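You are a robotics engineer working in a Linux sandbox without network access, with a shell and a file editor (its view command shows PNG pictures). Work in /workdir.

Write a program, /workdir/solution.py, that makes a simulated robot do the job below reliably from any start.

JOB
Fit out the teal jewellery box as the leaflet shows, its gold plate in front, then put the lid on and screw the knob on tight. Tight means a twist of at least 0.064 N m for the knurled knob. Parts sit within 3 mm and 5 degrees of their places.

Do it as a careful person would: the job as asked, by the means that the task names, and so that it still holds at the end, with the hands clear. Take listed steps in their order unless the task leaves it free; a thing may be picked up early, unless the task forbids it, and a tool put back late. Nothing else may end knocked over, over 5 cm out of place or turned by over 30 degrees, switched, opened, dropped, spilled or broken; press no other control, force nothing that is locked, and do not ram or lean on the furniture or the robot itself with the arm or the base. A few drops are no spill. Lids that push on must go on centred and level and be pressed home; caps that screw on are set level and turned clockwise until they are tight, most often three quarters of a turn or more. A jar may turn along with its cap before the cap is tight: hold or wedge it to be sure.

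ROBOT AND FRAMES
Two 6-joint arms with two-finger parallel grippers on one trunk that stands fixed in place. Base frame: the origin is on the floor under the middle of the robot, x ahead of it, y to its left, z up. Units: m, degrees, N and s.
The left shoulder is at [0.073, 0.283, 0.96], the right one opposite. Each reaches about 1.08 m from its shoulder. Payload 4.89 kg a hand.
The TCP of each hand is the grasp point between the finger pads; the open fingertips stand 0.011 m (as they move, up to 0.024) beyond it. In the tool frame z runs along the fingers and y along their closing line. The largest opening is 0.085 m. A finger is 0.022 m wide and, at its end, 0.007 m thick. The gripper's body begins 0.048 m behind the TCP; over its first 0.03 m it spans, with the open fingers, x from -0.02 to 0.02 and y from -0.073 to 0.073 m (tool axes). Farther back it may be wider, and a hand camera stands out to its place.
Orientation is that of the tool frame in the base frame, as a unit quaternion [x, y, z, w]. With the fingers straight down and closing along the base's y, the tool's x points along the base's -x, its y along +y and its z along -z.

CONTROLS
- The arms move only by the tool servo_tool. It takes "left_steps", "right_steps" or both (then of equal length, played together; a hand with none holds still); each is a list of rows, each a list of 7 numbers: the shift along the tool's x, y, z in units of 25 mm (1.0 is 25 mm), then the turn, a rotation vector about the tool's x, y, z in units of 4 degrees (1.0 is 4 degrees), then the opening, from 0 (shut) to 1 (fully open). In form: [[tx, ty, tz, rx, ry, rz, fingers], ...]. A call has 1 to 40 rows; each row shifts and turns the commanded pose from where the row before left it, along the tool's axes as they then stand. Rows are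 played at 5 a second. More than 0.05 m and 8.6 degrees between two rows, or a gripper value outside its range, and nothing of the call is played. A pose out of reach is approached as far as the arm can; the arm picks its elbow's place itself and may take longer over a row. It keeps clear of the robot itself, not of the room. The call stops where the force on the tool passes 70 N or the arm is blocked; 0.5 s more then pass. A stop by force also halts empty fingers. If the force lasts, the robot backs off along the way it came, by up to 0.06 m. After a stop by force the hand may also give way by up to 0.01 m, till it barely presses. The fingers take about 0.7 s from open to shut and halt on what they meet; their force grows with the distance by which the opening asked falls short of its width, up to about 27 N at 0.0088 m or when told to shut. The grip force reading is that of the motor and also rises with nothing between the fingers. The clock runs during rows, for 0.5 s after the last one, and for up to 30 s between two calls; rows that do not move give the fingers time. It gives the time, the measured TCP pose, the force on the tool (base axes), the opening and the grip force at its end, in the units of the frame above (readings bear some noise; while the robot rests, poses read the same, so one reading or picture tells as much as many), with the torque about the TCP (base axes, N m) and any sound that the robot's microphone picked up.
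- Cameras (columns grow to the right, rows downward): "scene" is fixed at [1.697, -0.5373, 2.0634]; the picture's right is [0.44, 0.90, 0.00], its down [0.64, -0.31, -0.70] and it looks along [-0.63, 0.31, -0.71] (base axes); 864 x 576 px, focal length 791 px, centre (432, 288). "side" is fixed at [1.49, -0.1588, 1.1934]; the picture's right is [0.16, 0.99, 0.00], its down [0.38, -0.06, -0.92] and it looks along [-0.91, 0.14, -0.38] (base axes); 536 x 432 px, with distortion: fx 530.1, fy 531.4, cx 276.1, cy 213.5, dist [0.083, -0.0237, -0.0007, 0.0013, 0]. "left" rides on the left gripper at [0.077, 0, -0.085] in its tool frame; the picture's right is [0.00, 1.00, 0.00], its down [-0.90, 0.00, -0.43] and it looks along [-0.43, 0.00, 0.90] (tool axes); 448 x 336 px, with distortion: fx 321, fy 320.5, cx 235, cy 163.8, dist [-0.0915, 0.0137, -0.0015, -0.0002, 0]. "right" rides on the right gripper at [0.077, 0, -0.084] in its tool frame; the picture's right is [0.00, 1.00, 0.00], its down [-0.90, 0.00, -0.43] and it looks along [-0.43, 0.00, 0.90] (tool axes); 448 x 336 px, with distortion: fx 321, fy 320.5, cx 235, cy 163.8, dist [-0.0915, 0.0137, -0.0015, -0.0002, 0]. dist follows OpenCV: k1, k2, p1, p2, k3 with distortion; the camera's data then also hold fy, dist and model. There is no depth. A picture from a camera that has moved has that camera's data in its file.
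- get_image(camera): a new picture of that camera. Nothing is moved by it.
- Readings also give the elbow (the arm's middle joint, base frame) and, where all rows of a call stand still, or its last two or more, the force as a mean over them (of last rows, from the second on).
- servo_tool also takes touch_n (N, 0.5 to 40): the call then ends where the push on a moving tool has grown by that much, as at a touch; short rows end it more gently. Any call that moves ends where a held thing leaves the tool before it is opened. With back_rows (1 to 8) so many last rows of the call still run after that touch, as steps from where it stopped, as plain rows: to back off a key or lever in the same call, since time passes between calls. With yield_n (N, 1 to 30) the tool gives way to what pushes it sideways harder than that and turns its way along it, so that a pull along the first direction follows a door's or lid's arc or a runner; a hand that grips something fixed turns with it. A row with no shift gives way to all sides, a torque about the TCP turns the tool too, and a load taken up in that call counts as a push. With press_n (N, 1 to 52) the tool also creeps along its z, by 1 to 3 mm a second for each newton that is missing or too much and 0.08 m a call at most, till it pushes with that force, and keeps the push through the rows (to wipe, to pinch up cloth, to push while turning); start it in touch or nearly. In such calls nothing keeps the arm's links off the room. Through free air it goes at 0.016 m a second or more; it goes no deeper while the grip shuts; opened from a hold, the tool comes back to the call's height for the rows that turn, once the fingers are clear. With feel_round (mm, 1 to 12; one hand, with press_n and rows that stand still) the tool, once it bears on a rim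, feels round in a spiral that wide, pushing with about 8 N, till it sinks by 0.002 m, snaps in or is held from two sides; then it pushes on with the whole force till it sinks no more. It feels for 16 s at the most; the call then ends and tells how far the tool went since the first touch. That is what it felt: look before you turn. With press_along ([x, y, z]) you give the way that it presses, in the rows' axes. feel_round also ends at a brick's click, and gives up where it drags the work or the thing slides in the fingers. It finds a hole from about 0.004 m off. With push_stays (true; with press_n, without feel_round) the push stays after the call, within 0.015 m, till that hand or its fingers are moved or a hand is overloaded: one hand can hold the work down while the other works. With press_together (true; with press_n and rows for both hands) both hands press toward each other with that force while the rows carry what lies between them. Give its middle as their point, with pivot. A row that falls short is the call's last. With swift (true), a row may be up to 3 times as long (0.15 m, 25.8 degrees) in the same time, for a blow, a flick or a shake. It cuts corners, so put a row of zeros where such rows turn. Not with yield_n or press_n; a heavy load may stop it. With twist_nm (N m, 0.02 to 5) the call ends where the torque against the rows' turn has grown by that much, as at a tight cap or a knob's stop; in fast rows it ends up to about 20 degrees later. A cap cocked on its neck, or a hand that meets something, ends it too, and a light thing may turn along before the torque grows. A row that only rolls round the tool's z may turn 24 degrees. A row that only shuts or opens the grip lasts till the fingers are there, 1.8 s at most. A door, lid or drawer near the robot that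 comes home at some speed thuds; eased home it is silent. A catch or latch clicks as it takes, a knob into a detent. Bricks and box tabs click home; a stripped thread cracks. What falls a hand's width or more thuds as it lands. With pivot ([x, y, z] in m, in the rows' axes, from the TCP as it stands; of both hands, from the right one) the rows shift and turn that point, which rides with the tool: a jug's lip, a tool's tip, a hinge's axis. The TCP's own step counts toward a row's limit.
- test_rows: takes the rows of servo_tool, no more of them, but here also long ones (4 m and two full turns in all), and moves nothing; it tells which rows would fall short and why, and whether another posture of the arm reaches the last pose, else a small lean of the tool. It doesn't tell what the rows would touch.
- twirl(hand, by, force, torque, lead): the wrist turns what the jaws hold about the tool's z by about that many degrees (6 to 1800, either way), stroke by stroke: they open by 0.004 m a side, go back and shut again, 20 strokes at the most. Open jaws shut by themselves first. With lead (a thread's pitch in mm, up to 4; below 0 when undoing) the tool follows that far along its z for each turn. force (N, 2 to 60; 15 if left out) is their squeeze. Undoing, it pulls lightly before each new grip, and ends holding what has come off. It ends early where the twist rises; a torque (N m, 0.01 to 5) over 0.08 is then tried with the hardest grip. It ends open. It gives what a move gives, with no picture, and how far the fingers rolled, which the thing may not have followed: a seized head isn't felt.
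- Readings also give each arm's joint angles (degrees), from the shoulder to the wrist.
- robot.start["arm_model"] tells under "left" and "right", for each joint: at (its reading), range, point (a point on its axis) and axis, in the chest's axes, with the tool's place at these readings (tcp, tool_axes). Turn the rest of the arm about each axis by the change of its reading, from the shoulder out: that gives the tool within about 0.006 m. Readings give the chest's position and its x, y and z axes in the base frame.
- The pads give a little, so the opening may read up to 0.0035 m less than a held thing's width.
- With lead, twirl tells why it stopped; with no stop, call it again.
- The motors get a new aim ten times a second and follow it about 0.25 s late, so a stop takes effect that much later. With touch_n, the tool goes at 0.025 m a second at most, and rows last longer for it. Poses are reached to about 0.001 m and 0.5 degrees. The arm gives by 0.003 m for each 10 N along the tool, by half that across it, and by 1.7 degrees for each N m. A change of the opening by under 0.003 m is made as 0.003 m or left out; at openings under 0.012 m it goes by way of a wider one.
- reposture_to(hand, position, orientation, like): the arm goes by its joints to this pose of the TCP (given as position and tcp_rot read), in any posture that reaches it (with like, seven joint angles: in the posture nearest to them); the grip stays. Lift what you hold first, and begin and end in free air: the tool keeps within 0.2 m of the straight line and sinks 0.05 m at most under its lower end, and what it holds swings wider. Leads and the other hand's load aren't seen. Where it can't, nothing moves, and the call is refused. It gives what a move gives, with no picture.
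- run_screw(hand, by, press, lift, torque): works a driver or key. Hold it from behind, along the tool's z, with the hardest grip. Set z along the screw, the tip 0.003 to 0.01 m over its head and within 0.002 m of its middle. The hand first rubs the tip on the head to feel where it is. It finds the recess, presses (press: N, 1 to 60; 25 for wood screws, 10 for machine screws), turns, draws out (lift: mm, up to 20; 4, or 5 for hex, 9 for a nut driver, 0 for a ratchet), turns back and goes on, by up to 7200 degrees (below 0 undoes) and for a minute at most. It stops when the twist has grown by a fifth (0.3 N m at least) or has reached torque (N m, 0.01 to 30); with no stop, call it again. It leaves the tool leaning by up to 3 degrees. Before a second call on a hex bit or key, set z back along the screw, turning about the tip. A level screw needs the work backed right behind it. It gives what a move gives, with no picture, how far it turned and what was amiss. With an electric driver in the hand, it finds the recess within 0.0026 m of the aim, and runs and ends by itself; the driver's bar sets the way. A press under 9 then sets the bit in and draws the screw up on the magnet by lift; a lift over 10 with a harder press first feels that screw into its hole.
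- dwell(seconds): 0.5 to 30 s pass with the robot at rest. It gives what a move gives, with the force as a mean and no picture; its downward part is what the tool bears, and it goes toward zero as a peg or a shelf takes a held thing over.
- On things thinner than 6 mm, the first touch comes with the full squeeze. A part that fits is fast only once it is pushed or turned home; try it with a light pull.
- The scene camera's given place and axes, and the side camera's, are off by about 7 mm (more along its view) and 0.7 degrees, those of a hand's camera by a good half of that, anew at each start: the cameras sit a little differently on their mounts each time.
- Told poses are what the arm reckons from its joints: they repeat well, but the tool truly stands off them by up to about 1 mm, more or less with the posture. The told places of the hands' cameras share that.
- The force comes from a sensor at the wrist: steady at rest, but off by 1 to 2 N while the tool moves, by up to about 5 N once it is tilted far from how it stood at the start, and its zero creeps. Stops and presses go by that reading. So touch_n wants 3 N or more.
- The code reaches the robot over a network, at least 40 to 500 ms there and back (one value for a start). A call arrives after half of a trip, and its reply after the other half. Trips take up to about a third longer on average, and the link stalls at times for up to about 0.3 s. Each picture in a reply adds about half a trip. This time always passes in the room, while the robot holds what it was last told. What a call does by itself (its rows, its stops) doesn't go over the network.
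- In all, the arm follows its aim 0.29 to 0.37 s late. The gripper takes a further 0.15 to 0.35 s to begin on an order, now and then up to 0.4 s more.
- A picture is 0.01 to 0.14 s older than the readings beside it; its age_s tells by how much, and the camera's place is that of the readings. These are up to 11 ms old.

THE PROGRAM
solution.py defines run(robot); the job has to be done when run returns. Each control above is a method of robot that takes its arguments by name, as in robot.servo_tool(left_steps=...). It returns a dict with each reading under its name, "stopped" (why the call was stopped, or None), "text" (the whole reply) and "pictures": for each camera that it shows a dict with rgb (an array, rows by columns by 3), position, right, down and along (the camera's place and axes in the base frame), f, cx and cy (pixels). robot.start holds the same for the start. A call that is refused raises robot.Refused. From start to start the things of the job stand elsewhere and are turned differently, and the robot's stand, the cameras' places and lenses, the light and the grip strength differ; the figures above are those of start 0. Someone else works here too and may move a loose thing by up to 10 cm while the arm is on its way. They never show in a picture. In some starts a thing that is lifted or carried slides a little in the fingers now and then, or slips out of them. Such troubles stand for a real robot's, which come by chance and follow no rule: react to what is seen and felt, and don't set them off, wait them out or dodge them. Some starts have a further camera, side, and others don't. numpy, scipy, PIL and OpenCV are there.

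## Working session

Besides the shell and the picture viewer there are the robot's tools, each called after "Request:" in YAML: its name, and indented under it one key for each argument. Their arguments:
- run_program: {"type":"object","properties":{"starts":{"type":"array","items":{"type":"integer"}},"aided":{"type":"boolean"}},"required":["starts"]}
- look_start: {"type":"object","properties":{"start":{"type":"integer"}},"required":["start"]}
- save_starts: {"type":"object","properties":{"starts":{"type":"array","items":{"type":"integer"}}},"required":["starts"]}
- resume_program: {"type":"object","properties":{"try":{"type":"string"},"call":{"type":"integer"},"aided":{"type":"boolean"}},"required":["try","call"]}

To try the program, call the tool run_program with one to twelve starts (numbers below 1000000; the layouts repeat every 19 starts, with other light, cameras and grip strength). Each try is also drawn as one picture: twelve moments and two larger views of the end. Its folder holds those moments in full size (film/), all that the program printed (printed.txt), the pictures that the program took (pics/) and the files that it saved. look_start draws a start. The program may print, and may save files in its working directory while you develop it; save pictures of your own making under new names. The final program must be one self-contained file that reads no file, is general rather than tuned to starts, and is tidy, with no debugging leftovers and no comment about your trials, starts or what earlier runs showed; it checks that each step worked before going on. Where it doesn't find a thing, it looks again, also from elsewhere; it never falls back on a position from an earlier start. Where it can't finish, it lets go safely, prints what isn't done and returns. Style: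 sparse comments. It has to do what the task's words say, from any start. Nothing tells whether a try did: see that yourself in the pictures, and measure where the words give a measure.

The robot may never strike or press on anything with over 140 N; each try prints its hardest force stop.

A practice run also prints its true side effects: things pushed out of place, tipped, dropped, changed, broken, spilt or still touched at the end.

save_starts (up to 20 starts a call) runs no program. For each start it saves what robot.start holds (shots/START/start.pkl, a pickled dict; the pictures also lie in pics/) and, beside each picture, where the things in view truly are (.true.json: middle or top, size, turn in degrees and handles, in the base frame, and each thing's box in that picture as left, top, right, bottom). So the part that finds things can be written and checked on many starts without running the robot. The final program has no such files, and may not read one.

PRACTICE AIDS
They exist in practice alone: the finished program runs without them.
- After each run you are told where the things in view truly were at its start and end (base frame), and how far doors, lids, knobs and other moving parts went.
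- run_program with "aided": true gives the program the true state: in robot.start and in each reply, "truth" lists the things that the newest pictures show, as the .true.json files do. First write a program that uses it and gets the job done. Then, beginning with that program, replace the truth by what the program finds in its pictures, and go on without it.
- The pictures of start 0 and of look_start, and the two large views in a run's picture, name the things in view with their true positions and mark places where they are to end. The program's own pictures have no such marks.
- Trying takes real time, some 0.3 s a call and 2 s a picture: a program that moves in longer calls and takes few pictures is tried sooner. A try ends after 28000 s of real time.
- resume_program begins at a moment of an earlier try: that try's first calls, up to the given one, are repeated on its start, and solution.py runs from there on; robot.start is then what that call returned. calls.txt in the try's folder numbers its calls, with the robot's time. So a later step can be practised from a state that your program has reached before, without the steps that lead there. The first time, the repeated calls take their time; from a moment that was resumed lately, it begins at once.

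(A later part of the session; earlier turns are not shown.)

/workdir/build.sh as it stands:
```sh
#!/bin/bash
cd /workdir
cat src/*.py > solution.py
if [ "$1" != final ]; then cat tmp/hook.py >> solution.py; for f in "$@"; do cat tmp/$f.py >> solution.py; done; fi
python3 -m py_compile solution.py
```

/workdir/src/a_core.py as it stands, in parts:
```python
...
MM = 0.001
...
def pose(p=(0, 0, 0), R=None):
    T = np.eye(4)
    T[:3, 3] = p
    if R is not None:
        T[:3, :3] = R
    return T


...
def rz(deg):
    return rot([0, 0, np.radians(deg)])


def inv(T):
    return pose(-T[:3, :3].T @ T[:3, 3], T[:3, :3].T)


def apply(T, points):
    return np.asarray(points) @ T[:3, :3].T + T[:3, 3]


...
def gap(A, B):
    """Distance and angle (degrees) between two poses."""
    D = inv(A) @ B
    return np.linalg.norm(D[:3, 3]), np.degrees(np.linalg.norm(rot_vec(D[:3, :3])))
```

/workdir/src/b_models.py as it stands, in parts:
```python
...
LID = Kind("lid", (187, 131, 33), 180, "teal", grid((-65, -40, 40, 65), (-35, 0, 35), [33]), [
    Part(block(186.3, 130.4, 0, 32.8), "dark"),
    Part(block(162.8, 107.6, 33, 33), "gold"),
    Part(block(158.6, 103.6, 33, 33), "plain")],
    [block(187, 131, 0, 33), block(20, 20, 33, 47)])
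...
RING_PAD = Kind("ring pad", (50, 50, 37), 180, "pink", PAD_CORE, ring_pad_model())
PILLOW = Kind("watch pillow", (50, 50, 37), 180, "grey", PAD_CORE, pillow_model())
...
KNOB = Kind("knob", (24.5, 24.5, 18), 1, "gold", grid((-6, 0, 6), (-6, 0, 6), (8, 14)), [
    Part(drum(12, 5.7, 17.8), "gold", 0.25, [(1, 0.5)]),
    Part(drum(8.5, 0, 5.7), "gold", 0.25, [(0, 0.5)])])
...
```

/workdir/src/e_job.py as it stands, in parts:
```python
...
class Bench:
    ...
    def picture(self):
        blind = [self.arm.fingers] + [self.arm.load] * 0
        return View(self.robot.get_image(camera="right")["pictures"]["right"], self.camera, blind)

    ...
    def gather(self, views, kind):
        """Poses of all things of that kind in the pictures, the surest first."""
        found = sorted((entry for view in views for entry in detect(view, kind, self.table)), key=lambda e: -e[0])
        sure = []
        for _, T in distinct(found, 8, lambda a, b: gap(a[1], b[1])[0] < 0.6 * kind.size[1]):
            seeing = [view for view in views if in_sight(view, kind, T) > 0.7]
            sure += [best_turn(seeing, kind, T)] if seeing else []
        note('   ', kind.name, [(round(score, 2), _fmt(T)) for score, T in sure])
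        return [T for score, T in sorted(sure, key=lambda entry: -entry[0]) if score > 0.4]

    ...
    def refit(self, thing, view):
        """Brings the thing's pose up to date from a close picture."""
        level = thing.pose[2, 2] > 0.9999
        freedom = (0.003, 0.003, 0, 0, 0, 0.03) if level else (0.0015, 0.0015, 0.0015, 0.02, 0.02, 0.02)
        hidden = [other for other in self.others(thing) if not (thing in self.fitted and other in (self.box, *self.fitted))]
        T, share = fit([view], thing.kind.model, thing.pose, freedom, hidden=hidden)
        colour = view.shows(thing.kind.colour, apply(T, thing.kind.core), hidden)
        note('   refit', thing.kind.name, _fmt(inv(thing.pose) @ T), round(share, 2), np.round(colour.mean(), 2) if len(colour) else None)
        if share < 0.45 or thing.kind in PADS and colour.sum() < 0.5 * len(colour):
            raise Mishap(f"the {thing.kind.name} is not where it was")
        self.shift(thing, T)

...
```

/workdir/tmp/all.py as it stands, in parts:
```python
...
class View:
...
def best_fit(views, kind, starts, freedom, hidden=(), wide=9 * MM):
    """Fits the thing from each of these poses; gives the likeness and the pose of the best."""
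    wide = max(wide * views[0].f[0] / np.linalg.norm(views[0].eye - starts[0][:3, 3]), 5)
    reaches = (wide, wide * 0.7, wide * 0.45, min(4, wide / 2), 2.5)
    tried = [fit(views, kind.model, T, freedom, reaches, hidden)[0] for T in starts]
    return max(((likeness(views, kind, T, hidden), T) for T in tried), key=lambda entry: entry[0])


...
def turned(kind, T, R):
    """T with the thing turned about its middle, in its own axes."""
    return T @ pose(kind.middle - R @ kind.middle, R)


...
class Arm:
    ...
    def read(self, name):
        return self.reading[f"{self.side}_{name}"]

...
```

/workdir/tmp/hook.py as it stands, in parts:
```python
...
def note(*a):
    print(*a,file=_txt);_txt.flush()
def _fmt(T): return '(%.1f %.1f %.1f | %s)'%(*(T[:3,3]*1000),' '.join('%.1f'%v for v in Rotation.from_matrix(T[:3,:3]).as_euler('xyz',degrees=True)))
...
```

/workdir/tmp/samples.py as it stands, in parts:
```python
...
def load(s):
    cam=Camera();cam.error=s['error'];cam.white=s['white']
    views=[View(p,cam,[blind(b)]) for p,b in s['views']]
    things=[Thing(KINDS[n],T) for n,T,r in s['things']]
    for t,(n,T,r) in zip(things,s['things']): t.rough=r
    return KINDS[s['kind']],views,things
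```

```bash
    def plan(self, arm, thing, grips, goals, floor):
        """The least awkward grip that takes the thing to one of the goals (cost, pose), and that goal; or None."""
        pairs = []
        for grip in grips:
            lean = lean_of(thing.pose @ grip.tool)
            if lean < MOST_LEAN:
                ends = [(grip.cost + extra, lean_of(goal @ grip.tool), goal) for extra, goal in goals]
                pairs += [(cost + (lean + end) / 2, cost, grip, goal) for cost, end, goal in ends if end < MOST_LEAN]

        @functools.lru_cache(None)
        def taking(grip):
            return 0 if arm.load else self.strain(arm, thing, thing.pose @ grip.tool, grip, grip.opening)

        choice, bound, tried = None, np.inf, 0
        for rough, cost, grip, goal in sorted(pairs, key=lambda pair: pair[0]):
            if rough > bound or tried > (60 if choice else 1500):
                break
            if cost + taking(grip) < bound:
                tried += 1
                end = raised(goal, shortfall(grip, goal, floor)) @ grip.tool
                cost += taking(grip) + self.strain(arm, thing, end, grip, grip.width + 0.007)
                if cost < bound:
                    choice, bound = (grip, goal), cost
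        note('   plan', arm.side, len(pairs), tried, round(bound), choice and (choice[0].cost, _fmt(choice[0].tool), round(lean_of(thing.pose @ choice[0].tool)), _fmt(choice[1])))
        return choice

    def spots(self, thing):
        """Roomy places on the table within easy reach of the right arm, each with a cost."""
        radius = np.linalg.norm(thing.kind.size[:2]) / 2
        points = np.array(grid(np.arange(0.3, 1.0, 0.02), np.arange(-0.3, 0.35, 0.02), [self.table]))
        inside = np.array([cv2.pointPolygonTest(self.area, (x, y), True) for x, y, _ in points])
        reach = np.linalg.norm((points - self.arm.base)[:, :2], axis=1)
        room = np.minimum(clearance(self.others(thing), points + 0.01 * UP), self.fence - 0.03 - points[:, 1])
        cost = (500 * np.maximum(0, radius + 0.05 - room) + 300 * np.maximum(0, radius + 0.03 - inside)
                + 150 * np.maximum(0, abs(reach - 0.65) - 0.1) + 20 * np.linalg.norm(points - thing.centre, axis=1))
        ranked = [(cost[i], points[i]) for i in cost.argsort() if inside[i] > 0.02 and reach[i] < 0.96]
        return distinct(ranked, 6, lambda a, b: np.linalg.norm(a[1] - b[1]) < 0.05)

    def places(self, thing):
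        """Poses for the thing on those places; the nearer to upright, the better."""
        kind, found = thing.kind, []
        faces = [np.eye(3)] + [rx(90), rx(-90)] * (kind is not LID) + [ry(90), ry(-90), rx(180)] * (kind in (KNOB, *PADS))
        for (cost, spot), yaw, face in itertools.product(self.spots(thing), range(0, 360, 30), faces):
            T = pose(spot, rz(yaw)) @ turned(kind, np.eye(4), face)
            T = raised(T, self.table - apply(T, kind.corners)[:, 2].min())
            if clearance(self.others(thing), apply(T, kind.skin[::3])).min() > 0.01:
                found.append((cost + 150 * (1 - face[2, 2]), T))
        return found

    # ---- taking and putting down

    def pick(self, arm, thing, grip):
        arm.opening = grip.opening
        self.travel(arm, backed(thing.pose @ grip.tool, 0.05))
        if arm is self.arm:
            self.refit(thing, self.picture())
        T = thing.pose @ grip.tool
        arm.move(backed(T, 0.028))
        if arm.meets(T, 6):
            if apply(inv(arm.pose), T[:3, 3])[2] > grip.slack:
                raise Mishap(f"the fingers met something at the {thing.kind.name}")
            arm.withdraw(0.8 * MM)
        held = pose(apply(inv(arm.pose), T[:3, 3]) * (1, 0, 1)) @ inv(grip.tool)
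        arm.grip(0)
        if abs(arm.width - grip.width) > min(2.5 * MM, 0.45 * grip.width):
            arm.grip(grip.opening)
            raise Mishap(f"the {thing.kind.name} is not in the grip")
        arm.load, arm.held, arm.hold = thing, held, grip
        if arm is self.arm and self.left.load:
            self.left.load = None
            self.left.grip(0.045)
            self.left.withdraw(0.08)
            self.park(self.left)
        arm.move(raised(arm.aim, 0.015), self.lifted(arm, raised(arm.aim, 0.015)))

    def put_down(self, arm, goal):
        T = goal @ inv(arm.held)
        self.travel(arm, raised(T, 0.02))
        arm.meets(raised(T, -0.002), 5)
        arm.release()
        arm.withdraw(0.04)

    def stage(self, thing):
        """Sets the thing down where and how it can be taken better."""
        places = self.places(thing)
        for arm in (self.arm, self.left):
            plan = self.plan(arm, thing, GRIPS[thing.kind], places, self.table)
            if plan:
                if arm is self.left:
                    self.call_left()
                self.pick(arm, thing, plan[0])
                self.put_down(arm, plan[1])
                self.park(self.left)
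                return
        raise Mishap(f"there is no way to take the {thing.kind.name}")

    def offer(self, thing):
        """The left hand takes a fallen divider by its edges and holds it out to the right hand; False if it can't."""
        stations = [(cost + abs(yaw) / 4, pose(spot + 0.1 * UP, rz(yaw) @ rx(50) @ rz(turn)))
                    for cost, spot in self.spots(thing) for yaw in (-20, 0, 20) for turn in (0, 180)]
        plan = self.plan(self.left, thing, EDGE_GRIPS[thing.kind], stations, self.table)
        if plan:
            self.call_left()
            self.pick(self.left, thing, plan[0])
            self.travel(self.left, plan[1] @ inv(self.left.held))
        return bool(plan)

    def fetch(self, thing, seat):
        """Takes the thing so that it can go to its seat; gives that seat, or its like, in the box's frame."""
        kind = thing.kind
        grips = [grip for grip in GRIPS[kind] if kind is not KNOB or lean_of(grip.tool) < 1]
        floor = self.table + RIM * (kind in PADS)
        for _ in range(5):
            goals = [(0, self.box.pose @ seat @ pose(R=rz(turn))) for turn in range(0, 360, max(kind.period, 90))]
            plan = self.plan(self.arm, thing, grips, goals, floor)
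            if plan:
                self.pick(self.arm, thing, plan[0])
                return inv(self.box.pose) @ plan[1]
            if self.left.load:
                break
            if kind not in DIVIDERS or not self.offer(thing):
                self.stage(thing)
                self.locate(thing)
        raise Mishap(f"the {kind.name} cannot be taken")

    # ---- fitting

    def check_load(self, view):
        """Finds how the thing sits in the fingers now."""
        arm, kind = self.arm, self.arm.load.kind
        closing = np.abs(arm.held[1, :3])
        freedom = np.concatenate([0.003 * (1 - closing) + 0.0003, 0.05 * closing + 0.004])
        if kind is LID:
            freedom = (0.002, 0.002, 0.002, 0.02, 0.02, 0.05)
        T, share = fit([view], kind.model, arm.load.pose, freedom, (20, 14, 10, 6, 4, 2.5, 2.5))
        note('   load', _fmt(inv(arm.load.pose) @ T), round(share, 2))
        distance, angle = gap(T, arm.load.pose)
        if share > 0.5 and (kind is LID or distance > 1.5 * MM or angle > 4):
            arm.held = inv(arm.pose) @ T

    def level_on_rim(self, seat):
        """Sets the divider on the nearest wall, which levels it in the fingers and tells how deep it sits in them."""
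        arm = self.arm
        x, y = (0, -57.5 * MM) if arm.load.kind is LONG_DIVIDER else (np.sign(seat[0, 3]) * 85.5 * MM, 0)
        T = self.box.pose @ pose((x, y, RIM), seat[:3, :3]) @ inv(arm.held)
        arm.move(raised(T, 0.015))
        if not arm.meets(raised(T, -0.008), 7):
            raise Mishap("the box's rim was not felt")
        slid = arm.pose[2, 3] - T[2, 3]
        note('   slid %.1f' % (slid * 1000))
        arm.held = inv(raised(T, slid)) @ T @ arm.held
        arm.move(raised(T, slid + 0.015))

    def slot_in(self, seat, aside):
        """Dips one end of the divider in, slides it against the wall, levels and lowers it; False if it catches."""
        arm, goal = self.arm, self.box.pose @ seat
        half, end, depth = arm.load.kind.size[0] / 2, np.sign(arm.held[0, 0]), RIM - FLOOR

        def tool(dip, slide, height):
            corner = pose((end * half, 0, 0))
            tilt = pose((end * slide * MM, 0, height), ry(end * np.degrees(dip * MM / (2 * half))))
            return goal @ pose(aside) @ corner @ tilt @ inv(corner) @ inv(arm.held)

        def above():
            note('     ', _fmt(inv(goal) @ arm.load.pose), arm.read('ft_force'), arm.read('moment'))
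            return arm.load.pose[2, 3] - goal[2, 3]

        arm.move(tool(9, -2.5, depth + 0.006))
        arm.move(tool(9, -2.5, depth + 0.003))
        caught = arm.meets(tool(9, -2.5, depth - 0.0045), 4)
        above()
        if not caught:
            arm.steer([tool(9, 1.8, depth - 0.0045)], 0.002)
            above()
            arm.meets(tool(0, 1.4, depth - 0.005), 5)
            above()
            arm.meets(tool(0, 1.0, -0.002), 6)
        if above() < 0.015:
            return True
        arm.move(raised(arm.aim, depth + 0.015 - above()))
        return False

    def insert_divider(self, seat):
        arm = self.arm
        for x, y in ((0, 0), (-2, 0), (2, 0), (0, 1), (0, -1)):
            self.level_on_rim(seat)
            arm.move(raised(self.box.pose @ seat, RIM - FLOOR + 0.015) @ inv(arm.held))
            view = self.picture()
            self.refit(self.box, view)
            T, share = fit([view], arm.load.kind.ends, arm.load.pose, (0.004, 0.0003, 0, 0, 0, 0), (14, 10, 6, 4, 2.5))
            note('   end', _fmt(inv(arm.load.pose) @ T), round(share, 2))
            if self.slot_in(seat, np.array([x * np.sign(arm.held[0, 0]), y, 0]) * MM):
                return
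        raise Mishap(f"the {arm.load.kind.name} does not go in")

    def peck_in(self, seat):
        """Lowers the thing, and again a little aside each time that it lands on an edge."""
        arm, goal, depth = self.arm, self.box.pose @ seat, RIM - seat[2, 3]
        floor = self.table + RIM * (arm.load.kind in PADS)
        stop = shortfall(Grip(inv(arm.held), arm.hold.width, 0), goal, floor) or -0.002
        arm.move(raised(goal, depth + 0.006) @ inv(arm.held))
        for x, y in [(0, 0), (1, 0), (-1, 0), (0, 1), (0, -1), (1, 1), (-1, -1), (1, -1), (-1, 1),
                     (2.2, 0), (-2.2, 0), (0, 2.2), (0, -2.2)]:
            T = goal @ pose((x * MM, y * MM, 0)) @ inv(arm.held)
            arm.move(raised(T, depth + 0.003))
            arm.meets(raised(T, stop), 5)
            note('   peck', x, y, _fmt(inv(goal) @ arm.load.pose))
            if arm.pose[2, 3] - T[2, 3] < depth - 0.004:
                return
        raise Mishap(f"the {arm.load.kind.name} does not go in")

    def insert(self, thing, seat):
        arm = self.arm
        seat = self.fetch(thing, seat)
        if thing.kind is KNOB:
            return self.set_on_stud()
        self.travel(arm, raised(self.box.pose @ seat, RIM - seat[2, 3] + 0.015) @ inv(arm.held))
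        view = self.picture()
        if thing.kind is not LID:
            self.refit(self.box, view)
        if thing.kind in DIVIDERS:
            self.insert_divider(seat)
        else:
            self.check_load(view)
            self.peck_in(seat)
        arm.release()
        thing.pose = self.box.pose @ seat
        arm.withdraw(0.035)

    def press_home(self, thing, seat):
        """Presses on the thing's top with shut fingers; how high they stop tells whether it is home."""
        arm = self.arm
        top = apply(self.box.pose @ seat, UP * (thing.kind.blocks[:, 1, 2].max() + tip_reach(0)))
        T = pose(top, rz(self.bearing(top) + np.clip(-arm.joints_for(arm.aim)[-1], -120, 120)) @ DOWN)
        arm.opening = 0.0
        self.travel(arm, raised(T, 0.025))
        for newtons in (20, 40) if thing.kind is LID else (8, 20):
            arm.meets(raised(T, -0.005 - newtons * 0.3 * MM), newtons)
            above = arm.pose[2, 3] - top[2]
            note('   press %.1f' % (above * 1000))
            arm.withdraw(0.003)
            if not 1.2 * MM < above < 0.02:
                break
        arm.withdraw(0.025)
        if not -3.5 * MM < above < 2 * MM:
            raise Mishap(f"the {thing.kind.name} is not home")

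    def sits(self, thing, seat):
        T = inv(self.box.pose @ seat) @ thing.pose
        height = 7 * MM if thing.kind is KNOB else 3 * MM
        return (np.linalg.norm(T[:2, 3]) < 3 * MM and abs(T[2, 3]) < height and T[2, 2] > np.cos(np.radians(9))
                and abs(wrap(yaw_of(T), thing.kind.period)) < 5)

    def inspect(self, thing, seat):
        """Checks in a picture that the thing is in its seat, the right way round."""
        kind, host = thing.kind, thing if thing.kind is LID else self.box
        hidden = [] if kind is LID else self.others(thing)
        views = self.look((thing.centre, 0.24, 90 + wrap(yaw_of(self.box.pose), 180), -8))
        if kind is not LID:
            self.refit(self.box, views[0])
        turns = [0, 90] if kind in (RING_PAD, PILLOW) else [0]
        starts = [self.box.pose @ seat @ pose(R=rz(turn)) for turn in turns]
        score, thing.pose = best_fit(views, kind, starts, (0.002, 0.002, 0, 0, 0, 0.05), hidden, 3 * MM)
        note('   inspect', _fmt(inv(starts[0]) @ thing.pose), round(score, 2))
        if score < 0.35 or not self.sits(thing, seat):
            self.locate(thing)
            if not self.sits(thing, seat):
                raise Mishap(f"the {kind.name} is not in its seat")

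    # ---- the knob

    def bearing(self, point):
        return np.degrees(np.arctan2(*(point - self.arm.base)[1::-1]))

    def knob_grip(self):
        """The tool round the knob on its stud, with the wrist wound back for a long stroke."""
        boss = apply(self.all(LID)[0].pose, UP * BOSS_TOP)
        return pose(boss + UP * (tip_reach(0.024) + 5.5 * MM), rz(self.bearing(boss) + 110) @ DOWN)

    def set_on_stud(self):
        arm, lid = self.arm, self.all(LID)[0]

        def tool(height):
            R = self.knob_grip()[:3, :3]
            return pose(apply(lid.pose, UP * (BOSS_TOP + height)) - R @ arm.held[:3, 3], R)

        self.travel(arm, tool(0.02))
        view = self.picture()
        self.check_load(view)
        self.refit(lid, view)
        if lean_of(arm.held) > 8:
            raise Mishap("the knob is cocked in the fingers")
        arm.move(tool(0.015))
        if not arm.meets(tool(-0.004), 4):
            raise Mishap("the stud was not felt")
        note('   knob at', _fmt(inv(lid.pose) @ arm.load.pose))
        arm.load = None

    def twist(self):
        readings = []
        for _ in range(2):
            self.arm.play([STILL])
            readings.append(self.arm.read("moment")[2])
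        return np.mean(readings)

    def screw(self):
        """Turns the knob stroke by stroke till the twist that the fingers let go of shows that it is tight."""
        arm = self.arm
        for _ in range(14):
            if arm.opening > 0:
                T = self.knob_grip()
                if gap(arm.aim, T)[0] > 0.012:
                    arm.opening = 0.038
                    self.travel(arm, raised(T, 0.03))
                    if arm.meets(T, 6):
                        raise Mishap("the fingers met something at the knob")
                else:
                    arm.move(*arm.swing(arm.aim, T), T)
                arm.grip(0)
            if abs(arm.width - 0.0245) > 0.002:
                arm.grip(0.036)
                raise Mishap("the knob is not on its stud")
            zero = self.twist()
            if not arm.play([[0, 0, 0, 0, 0, 1.5]] * 40, press_n=4.0, twist_nm=0.07):
                for _ in range(8):
                    arm.play([STILL] * 2 + [[0, 0, 0, 0, 0, 0.5]] * 2 + [STILL] * 2, press_n=5.0)
                    if arm.read("moment")[2] > zero + 0.12:
                        break
            arm.aim = arm.pose
            twist = self.twist()
            arm.grip(0.036)
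            twist -= self.twist()
            note('   twist %.3f' % twist)
            if twist > 0.09:
                arm.withdraw(0.03)
                return
        raise Mishap("the knob does not get tight")

    # ---- the whole

    def free_hands(self):
        """Puts down what is held, or lets it go as low as can be, and takes the hands away."""
        for arm in (self.left, self.arm):
            try:
                if arm.load:
                    hold = Grip(inv(arm.held), arm.hold.width, arm.hold.opening)
                    plan = self.plan(arm, arm.load, [hold], self.places(arm.load), self.table)
                    if plan:
                        self.put_down(arm, plan[1])
                    else:
                        arm.meets(raised(arm.aim, -0.15), 5)
                        arm.release()
            except Mishap:
                if arm.load:
                    arm.release()
            if arm.aim[2, 3] < self.table + 0.12:
                arm.withdraw(0.04)
        self.park(self.left)

    def take_stock(self, thing):
        self.free_hands()
        self.follow(self.all(LID)[0] if thing.kind is KNOB else self.box)
        if thing.kind in DIVIDERS:
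            self.follow(self.all(RACK)[0])
        self.locate(thing)

    def install(self, thing, seat):
        placed = False
        for attempt in range(TRIES):
            try:
                note('=====', thing.kind.name, attempt, _fmt(thing.pose))
                if attempt:
                    self.take_stock(thing)
                    placed = self.sits(thing, seat) and (thing.kind is KNOB or not placed)
                if not placed:
                    self.insert(thing, seat)
                if thing.kind is KNOB:
                    self.screw()
                self.press_home(thing, seat)
                if thing.kind is not KNOB:
                    self.inspect(thing, seat)
                self.fitted.append(thing)
                return
            except Mishap as mishap:
                note('MISHAP', mishap)
                trouble = mishap
        raise Failed(str(trouble))

    def do(self):
        self.left.move(raised(self.left.aim, max(0.05, self.parking(self.left)[0][2, 3] - self.left.aim[2, 3])))
        self.park(self.left)
        self.survey()
        for kind, place in STEPS:
            self.install(next(thing for thing in self.all(kind) if thing not in self.fitted), place)


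def run(robot):
    job = Job(robot)
    try:
        job.do()
    except (Failed, Mishap, robot.Refused) as trouble:
        print(f"Stopped: {trouble}. Not fitted:", ", ".join(kind.name for kind, _ in STEPS[len(job.fitted):]))
    try:
        job.free_hands()
        job.park(job.arm)
    except (Mishap, robot.Refused) as trouble:
        print(f"The hands may not be clear: {trouble}.")
E
python3 - <<'E'
s=open('/workdir/src/b_models.py').read()
s=s.replace('''    kind.notches =''','''    kind.ends = [Part(grid(ends, (-2, 2), [26]), "any", 0.1)]
    kind.notches =''')
open('/workdir/src/b_models.py','w').write(s)
s=open('/workdir/tmp/hook.py').read()
s=s.replace("""            if 'right_position' in o:
                P=pose(o['right_position'],Rotation.from_quat(o['right_tcp_rot']).as_matrix());q=apply(inv(P),c)*1000
                if np.linalg.norm(q)<70: rel='in tool %s'%np.round(q)""","""            for h in ('left','right'):
              if h+'_position' in o:
                P=pose(o[h+'_position'],Rotation.from_quat(o[h+'_tcp_rot']).as_matrix());q=apply(inv(P),c)*1000
                if np.linalg.norm(q)<80: rel='in %s %s'%(h,np.round(q))""")
open('/workdir/tmp/hook.py','w').write(s)
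E
time python3 -c "
exec(open('/workdir/tmp/dev.py').read())
print({k.name:len(v) for k,v in GRIPS.items()}, len(hand_points(0.05)))
for k in GRIPS: print(k.name, np.round(GRIPS[k][0].tool[:3,3]*1000,1))
print(np.round(EDGE_GRIPS[SHORT_DIVIDER][0].tool,3))"; ./build.sh
```

```text
{'long divider': 112, 'short divider': 168, 'lid': 468, 'knob': 2496, 'ring pad': 1248, 'watch pillow': 1248, 'earring pad': 1248} 713
long divider [-12.    0.   35.7]
short divider [17.   0.  35.7]
lid [ 0.   0.  59.3]
knob [ 0.   0.  26.2]
ring pad [ 0.   0.  32.9]
watch pillow [ 0.   0.  32.9]
earring pad [ 0.   0.  32.9]
[[-1.     0.     0.    -0.036]
 [ 0.     0.     1.    -0.018]
 [ 0.     1.    -0.     0.013]
 [ 0.     0.     0.     1.   ]]
real	0m0.935s
user	0m0.925s
sys	0m0.080s
```

Request:
run_program:
  starts: [12]
  aided: true

```text
start 12: the program ran to its end; ended at 603 s after 311 calls; force stops 0; side effects: none; picture: runs/021_start12/film.png
truly, at the start (base frame, m): teal jewellery box middle [0.616, 0.037, 0.756], turned -158.0 degrees; long divider middle [0.371, 0.102, 0.761], turned -18.0 degrees; short divider middle [0.348, 0.032, 0.761], turned -18.0 degrees; short divider middle [0.359, 0.067, 0.761], turned -18.0 degrees; ring pad middle [0.384, -0.183, 0.758], turned -139.0 degrees; ring pad middle [0.963, -0.106, 0.758], turned 83.0 degrees; watch pillow middle [0.572, -0.165, 0.758], turned -89.0 degrees; earring pad middle [0.342, -0.066, 0.758], turned 8.0 degrees; teal box lid middle [0.848, 0.04, 0.763], turned 4.0 degrees; knurled knob middle [0.659, -0.2, 0.749], turned -112.0 degrees; leaflet middle [0.632, 0.271, 0.873], turned 3.0 degrees; divider rack middle [0.359, 0.067, 0.749], turned -18.0 degrees
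truly, at the end (base frame, m): teal jewellery box middle [0.617, 0.034, 0.756], turned -158.0 degrees; long divider middle [0.617, 0.034, 0.758], turned -158.0 degrees; short divider middle [0.643, 0.044, 0.758], turned -68.0 degrees; short divider middle [0.591, 0.023, 0.758], turned -68.0 degrees; ring pad middle [0.68, 0.029, 0.763], turned -158.0 degrees; ring pad middle [0.659, 0.08, 0.763], turned -158.0 degrees; watch pillow middle [0.607, 0.059, 0.763], turned -159.0 degrees; earring pad middle [0.576, -0.012, 0.763], turned 22.0 degrees; teal box lid middle [0.617, 0.033, 0.781], turned 22.0 degrees; knurled knob middle [0.617, 0.033, 0.809], turned 178.0 degrees
truly, parts that move: red gift tray left inner wall turns from 90 (shut) to 0 (open) degrees: 0 at the start, 0 to 0 on the way, 0 at the end
```

```bash
cd /workdir; cat > tmp/lg.sh <<'E'
#!/bin/bash
grep -vE "^#|^      T" /workdir/runs/$1/dev.txt | sed 's/np.float64//g; s/-0\.0\b/0/g; s/\b0\.0\b/0/g' | cut -c1-${2:-130}
E
chmod +x tmp/lg.sh; tmp/lg.sh 021_start12 170
```

```text
   box (615.3 36.2 739.3 | 0 0 21.8) 0.95
    lid [((0.91), '(846.5 39.4 739.9 | 0 0 4.2)')]
    divider rack [((0.98), '(358.2 66.2 740.1 | 0 0 -18.4)')]
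    ring pad [((0.96), '(383.6 -184.0 738.7 | 0 0 -139.7)'), ((0.86), '(962.8 -106.7 738.9 | 0 0 83.8)')]
    watch pillow [((0.96), '(570.9 -166.1 739.4 | 0 0 90.8)'), ((0.27), '(805.5 63.2 739.4 | 0 0 93.8)'), ((0.2), '(905.0 26.7 739.4 | 0 0 93.7)'), ((0.28), '(901.7 69.8 
    earring pad [((0.94), '(341.3 -66.8 739.3 | 0 0 8.4)')]
    knob [((0.8), '(658.2 -201.0 739.2 | 0 0 23.6)'), ((0.25), '(866.8 40.0 739.4 | 0 0 0)'), ((0.2), '(858.2 56.1 739.4 | 0 0 -3.9)'), ((0.15), '(708.5 230.5 739.3 | 0 0
   plate -1.0
===== long divider 0 (369.9 101.3 748.1 | 0 0 -18.4)
   plan right 224 3 12 (0, '(12.0 0 35.7 | 180.0 0 0)', 0, '(615.3 36.2 744.3 | 0 0 -158.2)')
   refit long divider (0.6 0.2 0 | 0 0 0) 0.98 1.0
   refit box (-0.2 0 0 | 0 0 0) 0.95 1.0
   slid 0.7
   refit box (0 0.1 0 | 0 0 0) 0.95 1.0
   end (0.9 0.4 0 | 0 0 0) 0.96
      (-2.6 -0.1 30.6 | -0.3 3.2 0.3) [0, 0.7, 0.2] [-0.03, 0, -0.02]
      (-2.6 -0.1 30.6 | -0.3 3.2 0.3) [0, 0.7, 0.2] [-0.03, 0, -0.02]
      (-2.6 -0.1 30.6 | -0.3 3.2 0.3) [0, 0.7, 0.2] [-0.03, 0, -0.02]
   slid 0
   refit box (0.2 -0.1 0 | 0 0 0) 0.96 1.0
   end (1.3 0.3 0 | 0 0 0) 0.95
      (-4.5 -0.1 26.8 | 0.1 2.8 0.2) [0.1, 0, 0] [-0.03, 0, 0]
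      (-0.1 -0.1 26.7 | 0.1 2.8 0.3) [0.3, 0.2, 0.1] [-0.02, 0.04, 0.01]
      (-0.5 -0.1 21.9 | 0.1 0.5 -0.3) [-0.1, 0.3, -0.2] [-0.04, 0.01, 0.02]
      (-1.1 0.2 0.1 | 0.1 0 -0.3) [-0.3, -0.3, 0.8] [0.03, -0.05, -0.01]
   press 0.4
   refit box (0.6 0.7 0 | 0 0 -0.1) 0.97 1.0
   inspect (-0.2 0 0 | 0 0 0) 0.7
===== short divider 0 (346.6 31.0 748.1 | 0 0 -18.4)
   plan right 336 14 21 (0, '(-17.0 0 35.7 | 180.0 0 0)', 0, '(640.8 45.7 744.3 | 0 0 -68.2)')
   refit short divider (0.6 -1.5 0 | 0 0 0.1) 0.97 1.0
   refit box (0.3 -0.1 0 | 0 0 0) 0.98 1.0
   slid 0.4
   refit box (-0.2 -0.1 0 | 0 0 0) 0.98 1.0
   end (0.5 -0.9 0 | 0 0 0) 0.91
      (-2.6 0.3 26.8 | -0.2 5.2 0) [-0.3, -0.1, 0.3] [0.01, -0.06, 0.01]
      (1.5 -0.1 27.2 | -0.2 5.0 0) [-1.3, 1.3, 0.4] [-0.03, -0.1, -0.01]
      (2.1 -0.2 22.1 | 0.1 0.2 0) [-0.1, 0, -0.1] [0, -0.02, 0]
      (1.9 0.1 12.7 | 0.2 0 0) [0.6, 0.1, 1.0] [-0.03, 0.06, -0.01]
   press 0.4
   refit box (0 1.7 0 | 0 0 -0.4) 0.97 1.0
   inspect (-0.1 1.2 0 | 0 0 0.2) 0.59
===== short divider 0 (358.2 66.2 748.1 | 0 0 -18.4)
   plan right 336 14 21 (0, '(-17.0 0 35.7 | 180.0 0 0)', 0, '(589.6 23.9 744.3 | 0 0 -68.6)')
   refit short divider (0.7 1.9 0 | 0 0 0.2) 0.83 0
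   refit box (-0.4 0.2 0 | 0 0 0) 0.97 1.0
   slid 0.6
   refit box (0.1 0 0 | 0 0 0) 0.96 1.0
   end (0.5 -1.0 0 | 0 0 0) 0.92
      (-2.4 0 26.9 | -0.2 4.8 0.1) [0.1, 0, 0.5] [-0.01, -0.01, 0.02]
      (1.6 0.3 27.6 | 0.5 4.8 0.3) [-0.6, 1.5, 1.2] [-0.06, 0.01, 0]
      (1.9 0 21.2 | 0 -0.2 -0.3) [0.2, 0.3, 0.3] [-0.04, 0.03, 0]
      (1.4 0 12.2 | 0 -0.2 0.2) [0.3, 0.1, 0.2] [0, 0, 0.01]
   press 0.2
   refit box (0.3 1.6 0 | 0 0 0.4) 0.98 1.0
   inspect (-0.3 0.8 0 | 0 0 0.4) 0.59
===== ring pad 0 (383.6 -184.0 738.7 | 0 0 -139.7)
   plan right 912 38 22 (0, '(0 0 32.9 | 180.0 0 90.0)', 0, '(678.0 27.2 744.3 | 0 0 -158.2)')
   refit ring pad (0.2 -1.0 0 | 0 0 0.2) 0.83 1.0
   refit box (-0.4 0 0 | 0 0 -0.1) 0.95 1.0
   load (0.7 1.0 1.7 | -1.8 0.2 -0.1) 0.76
   peck 0 0 (-0.3 0.1 19.6 | 0.3 0 0)
   press 0.5
   refit box (0.3 -0.1 0 | 0 0 0) 0.9 1.0
   inspect (-0.9 -0.3 0 | 0 0 0.4) 0.93
===== ring pad 0 (962.8 -106.7 738.9 | 0 0 83.8)
   plan right 912 16 33 (0, '(0 -0.2 34.5 | 180.0 10.0 90.0)', 10, '(657.5 78.7 744.3 | 0 0 -158.3)')
   refit ring pad (-0.2 -0.4 0 | 0 0 -0.3) 0.91 1.0
   refit box (-0.1 -0.2 0 | 0 0 0.1) 0.98 1.0
   load (0.9 0.5 1.0 | -1.7 0.1 -0.2) 0.75
   peck 0 0 (-0.1 0.4 17.0 | 0.2 0 0)
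   press 0.5
   refit box (0.2 0.4 0 | 0 0 0) 0.97 1.0
   inspect (0.1 0.2 0 | 0 0 0.6) 0.91
===== watch pillow 0 (570.9 -166.1 739.4 | 0 0 90.8)
   plan right 912 34 22 (0, '(0 0 32.9 | 180.0 0 180.0)', 0, '(605.8 57.9 744.3 | 0 0 21.8)')
   refit watch pillow (0.3 0.1 0 | 0 0 0.1) 0.85 1.0
   refit box (-0.1 -0.4 0 | 0 0 0.1) 0.93 1.0
   load (-0.6 -0.3 0.6 | 0 -0.1 0) 0.61
   peck 0 0 (-0.6 -0.3 16.9 | -0.1 0.1 -0.1)
   press -0.1
   refit box (0 0.2 0 | 0 0 -0.2) 0.95 1.0
   inspect (1.7 -1.5 0 | 0 0 -0.1) 0.34
   locate watch pillow [0.604 0.059 0.759] 0.65 (606.6 58.3 747.2 | -1.0 -0.5 21.1)
===== earring pad 0 (341.3 -66.8 739.3 | 0 0 8.4)
   plan right 1824 61 21 (0, '(0 0 32.9 | -180.0 0 -90.0)', 0, '(574.8 -14.0 744.3 | 0 0 21.7)')
   refit earring pad (0.1 0.3 0 | 0 0 -0.3) 0.78 0.99
   refit box (0.1 0.1 0 | 0 0 0) 0.95 1.0
   load (-1.0 -0.7 1.1 | -0.5 -0.2 -0.2) 0.85
   peck 0 0 (0.4 0.4 17.9 | 0.2 0 0.2)
   press 0.5
   refit box (0 0 0 | 0 0 0) 0.95 1.0
   inspect (-0.2 -1.6 0 | 0 0 0.4) 0.92
===== lid 0 (846.5 39.4 739.9 | 0 0 4.2)
   plan right 936 10 0 (0, '(0 0 59.3 | -180.0 0 -140.0)', 0, '(616.1 32.3 758.5 | 0 0 21.8)')
   refit lid (0.5 0.1 0 | 0 0 0) 0.84 1.0
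   load (-0.2 0.7 0 | 0.6 -0.3 -0.3) 0.84
   peck 0 0 (-0.2 0.3 -0.6 | 0.1 0.3 0)
   press -1.0
   inspect (-0.3 -0.1 0 | 0 0 -0.1) 0.95
===== knob 0 (658.2 -201.0 739.2 | 0 0 23.6)
   plan right 192 61 9 (0, '(0 0 26.2 | -180.0 0 -90.0)', 0, '(616.1 32.3 800.5 | 0 0 21.8)')
   refit knob (-0.2 0.7 0 | 0 0 0) 0.98 1.0
   load (0 0 2.1 | -0.8 0 0) 0.41
   refit lid (-0.2 0.2 0 | 0 0 -0.1) 0.82 1.0
   knob at (-0.3 -0.1 44.7 | -0.1 0.2 -142.4)
   twist 0.015
   twist 0.020
   twist 0.000
   twist 0.010
   twist 0.010
   twist 0.015
   twist 0.115
   press -0.4
cpu 25.155476874
```

```bash
cd /workdir; python3 - <<'E'
s=open('src/e_job.py').read()
s=s.replace('''        blind = [self.arm.fingers] + [self.arm.load] * 0
        return View(self.robot.get_image(camera="right")["pictures"]["right"], self.camera, blind)''','''        return View(self.robot.get_image(camera="right")["pictures"]["right"], self.camera, [self.arm.fingers])''')
s=s.replace("note('   ', kind.name, [(round(score, 2), _fmt(T)) for score, T in sure])","note('   ', kind.name, [float(round(score, 2)) for score, T in sure])")
s=s.replace('''        if share < 0.45 or''','''        if thing.kind in (RING_PAD, PILLOW): note('   turns', [float(round(best_fit([view], thing.kind, [turned(thing.kind, T, rz(a))], freedom, hidden, 3 * MM)[0], 2)) for a in (0, 90)])
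        if share < 0.45 or''')
open('src/e_job.py','w').write(s)
s=open('src/f_job.py').read()
s=s.replace("((0, 0), (-2, 0), (2, 0), (0, 1), (0, -1))","((0, 0), (-2, 0), (0, 0.8), (0, -0.8), (2, 0), (-2, 1.2), (-2, -1.2))")
s=s.replace('''round(share, 2))
            if self.slot_in''','''round(share, 2))
            if share > 0.7 and gap(T, arm.load.pose)[0] > 1.8 * MM:
                arm.held = arm.held @ pose(apply(inv(arm.load.pose), T[:3, 3]) * (1, 0, 0))
            if self.slot_in''')
s=s.replace("height = 7 * MM if thing.kind is KNOB else 3 * MM","height = 7 * MM if thing.kind is KNOB else 4.5 * MM")
s=s.replace("turns = [0, 90] if kind in (RING_PAD, PILLOW) else [0]","turns = [0, 90] if kind is RING_PAD else [0]")
s=s.replace("if score < 0.35 or not self.sits","if score < (0.15 if kind is PILLOW else 0.35) or not self.sits")
s=s.replace("        kind, host = thing.kind, thing if thing.kind is LID else self.box\n","        kind = thing.kind\n")
open('src/f_job.py','w').write(s)
E
./build.sh
```

```text
(no output)
```

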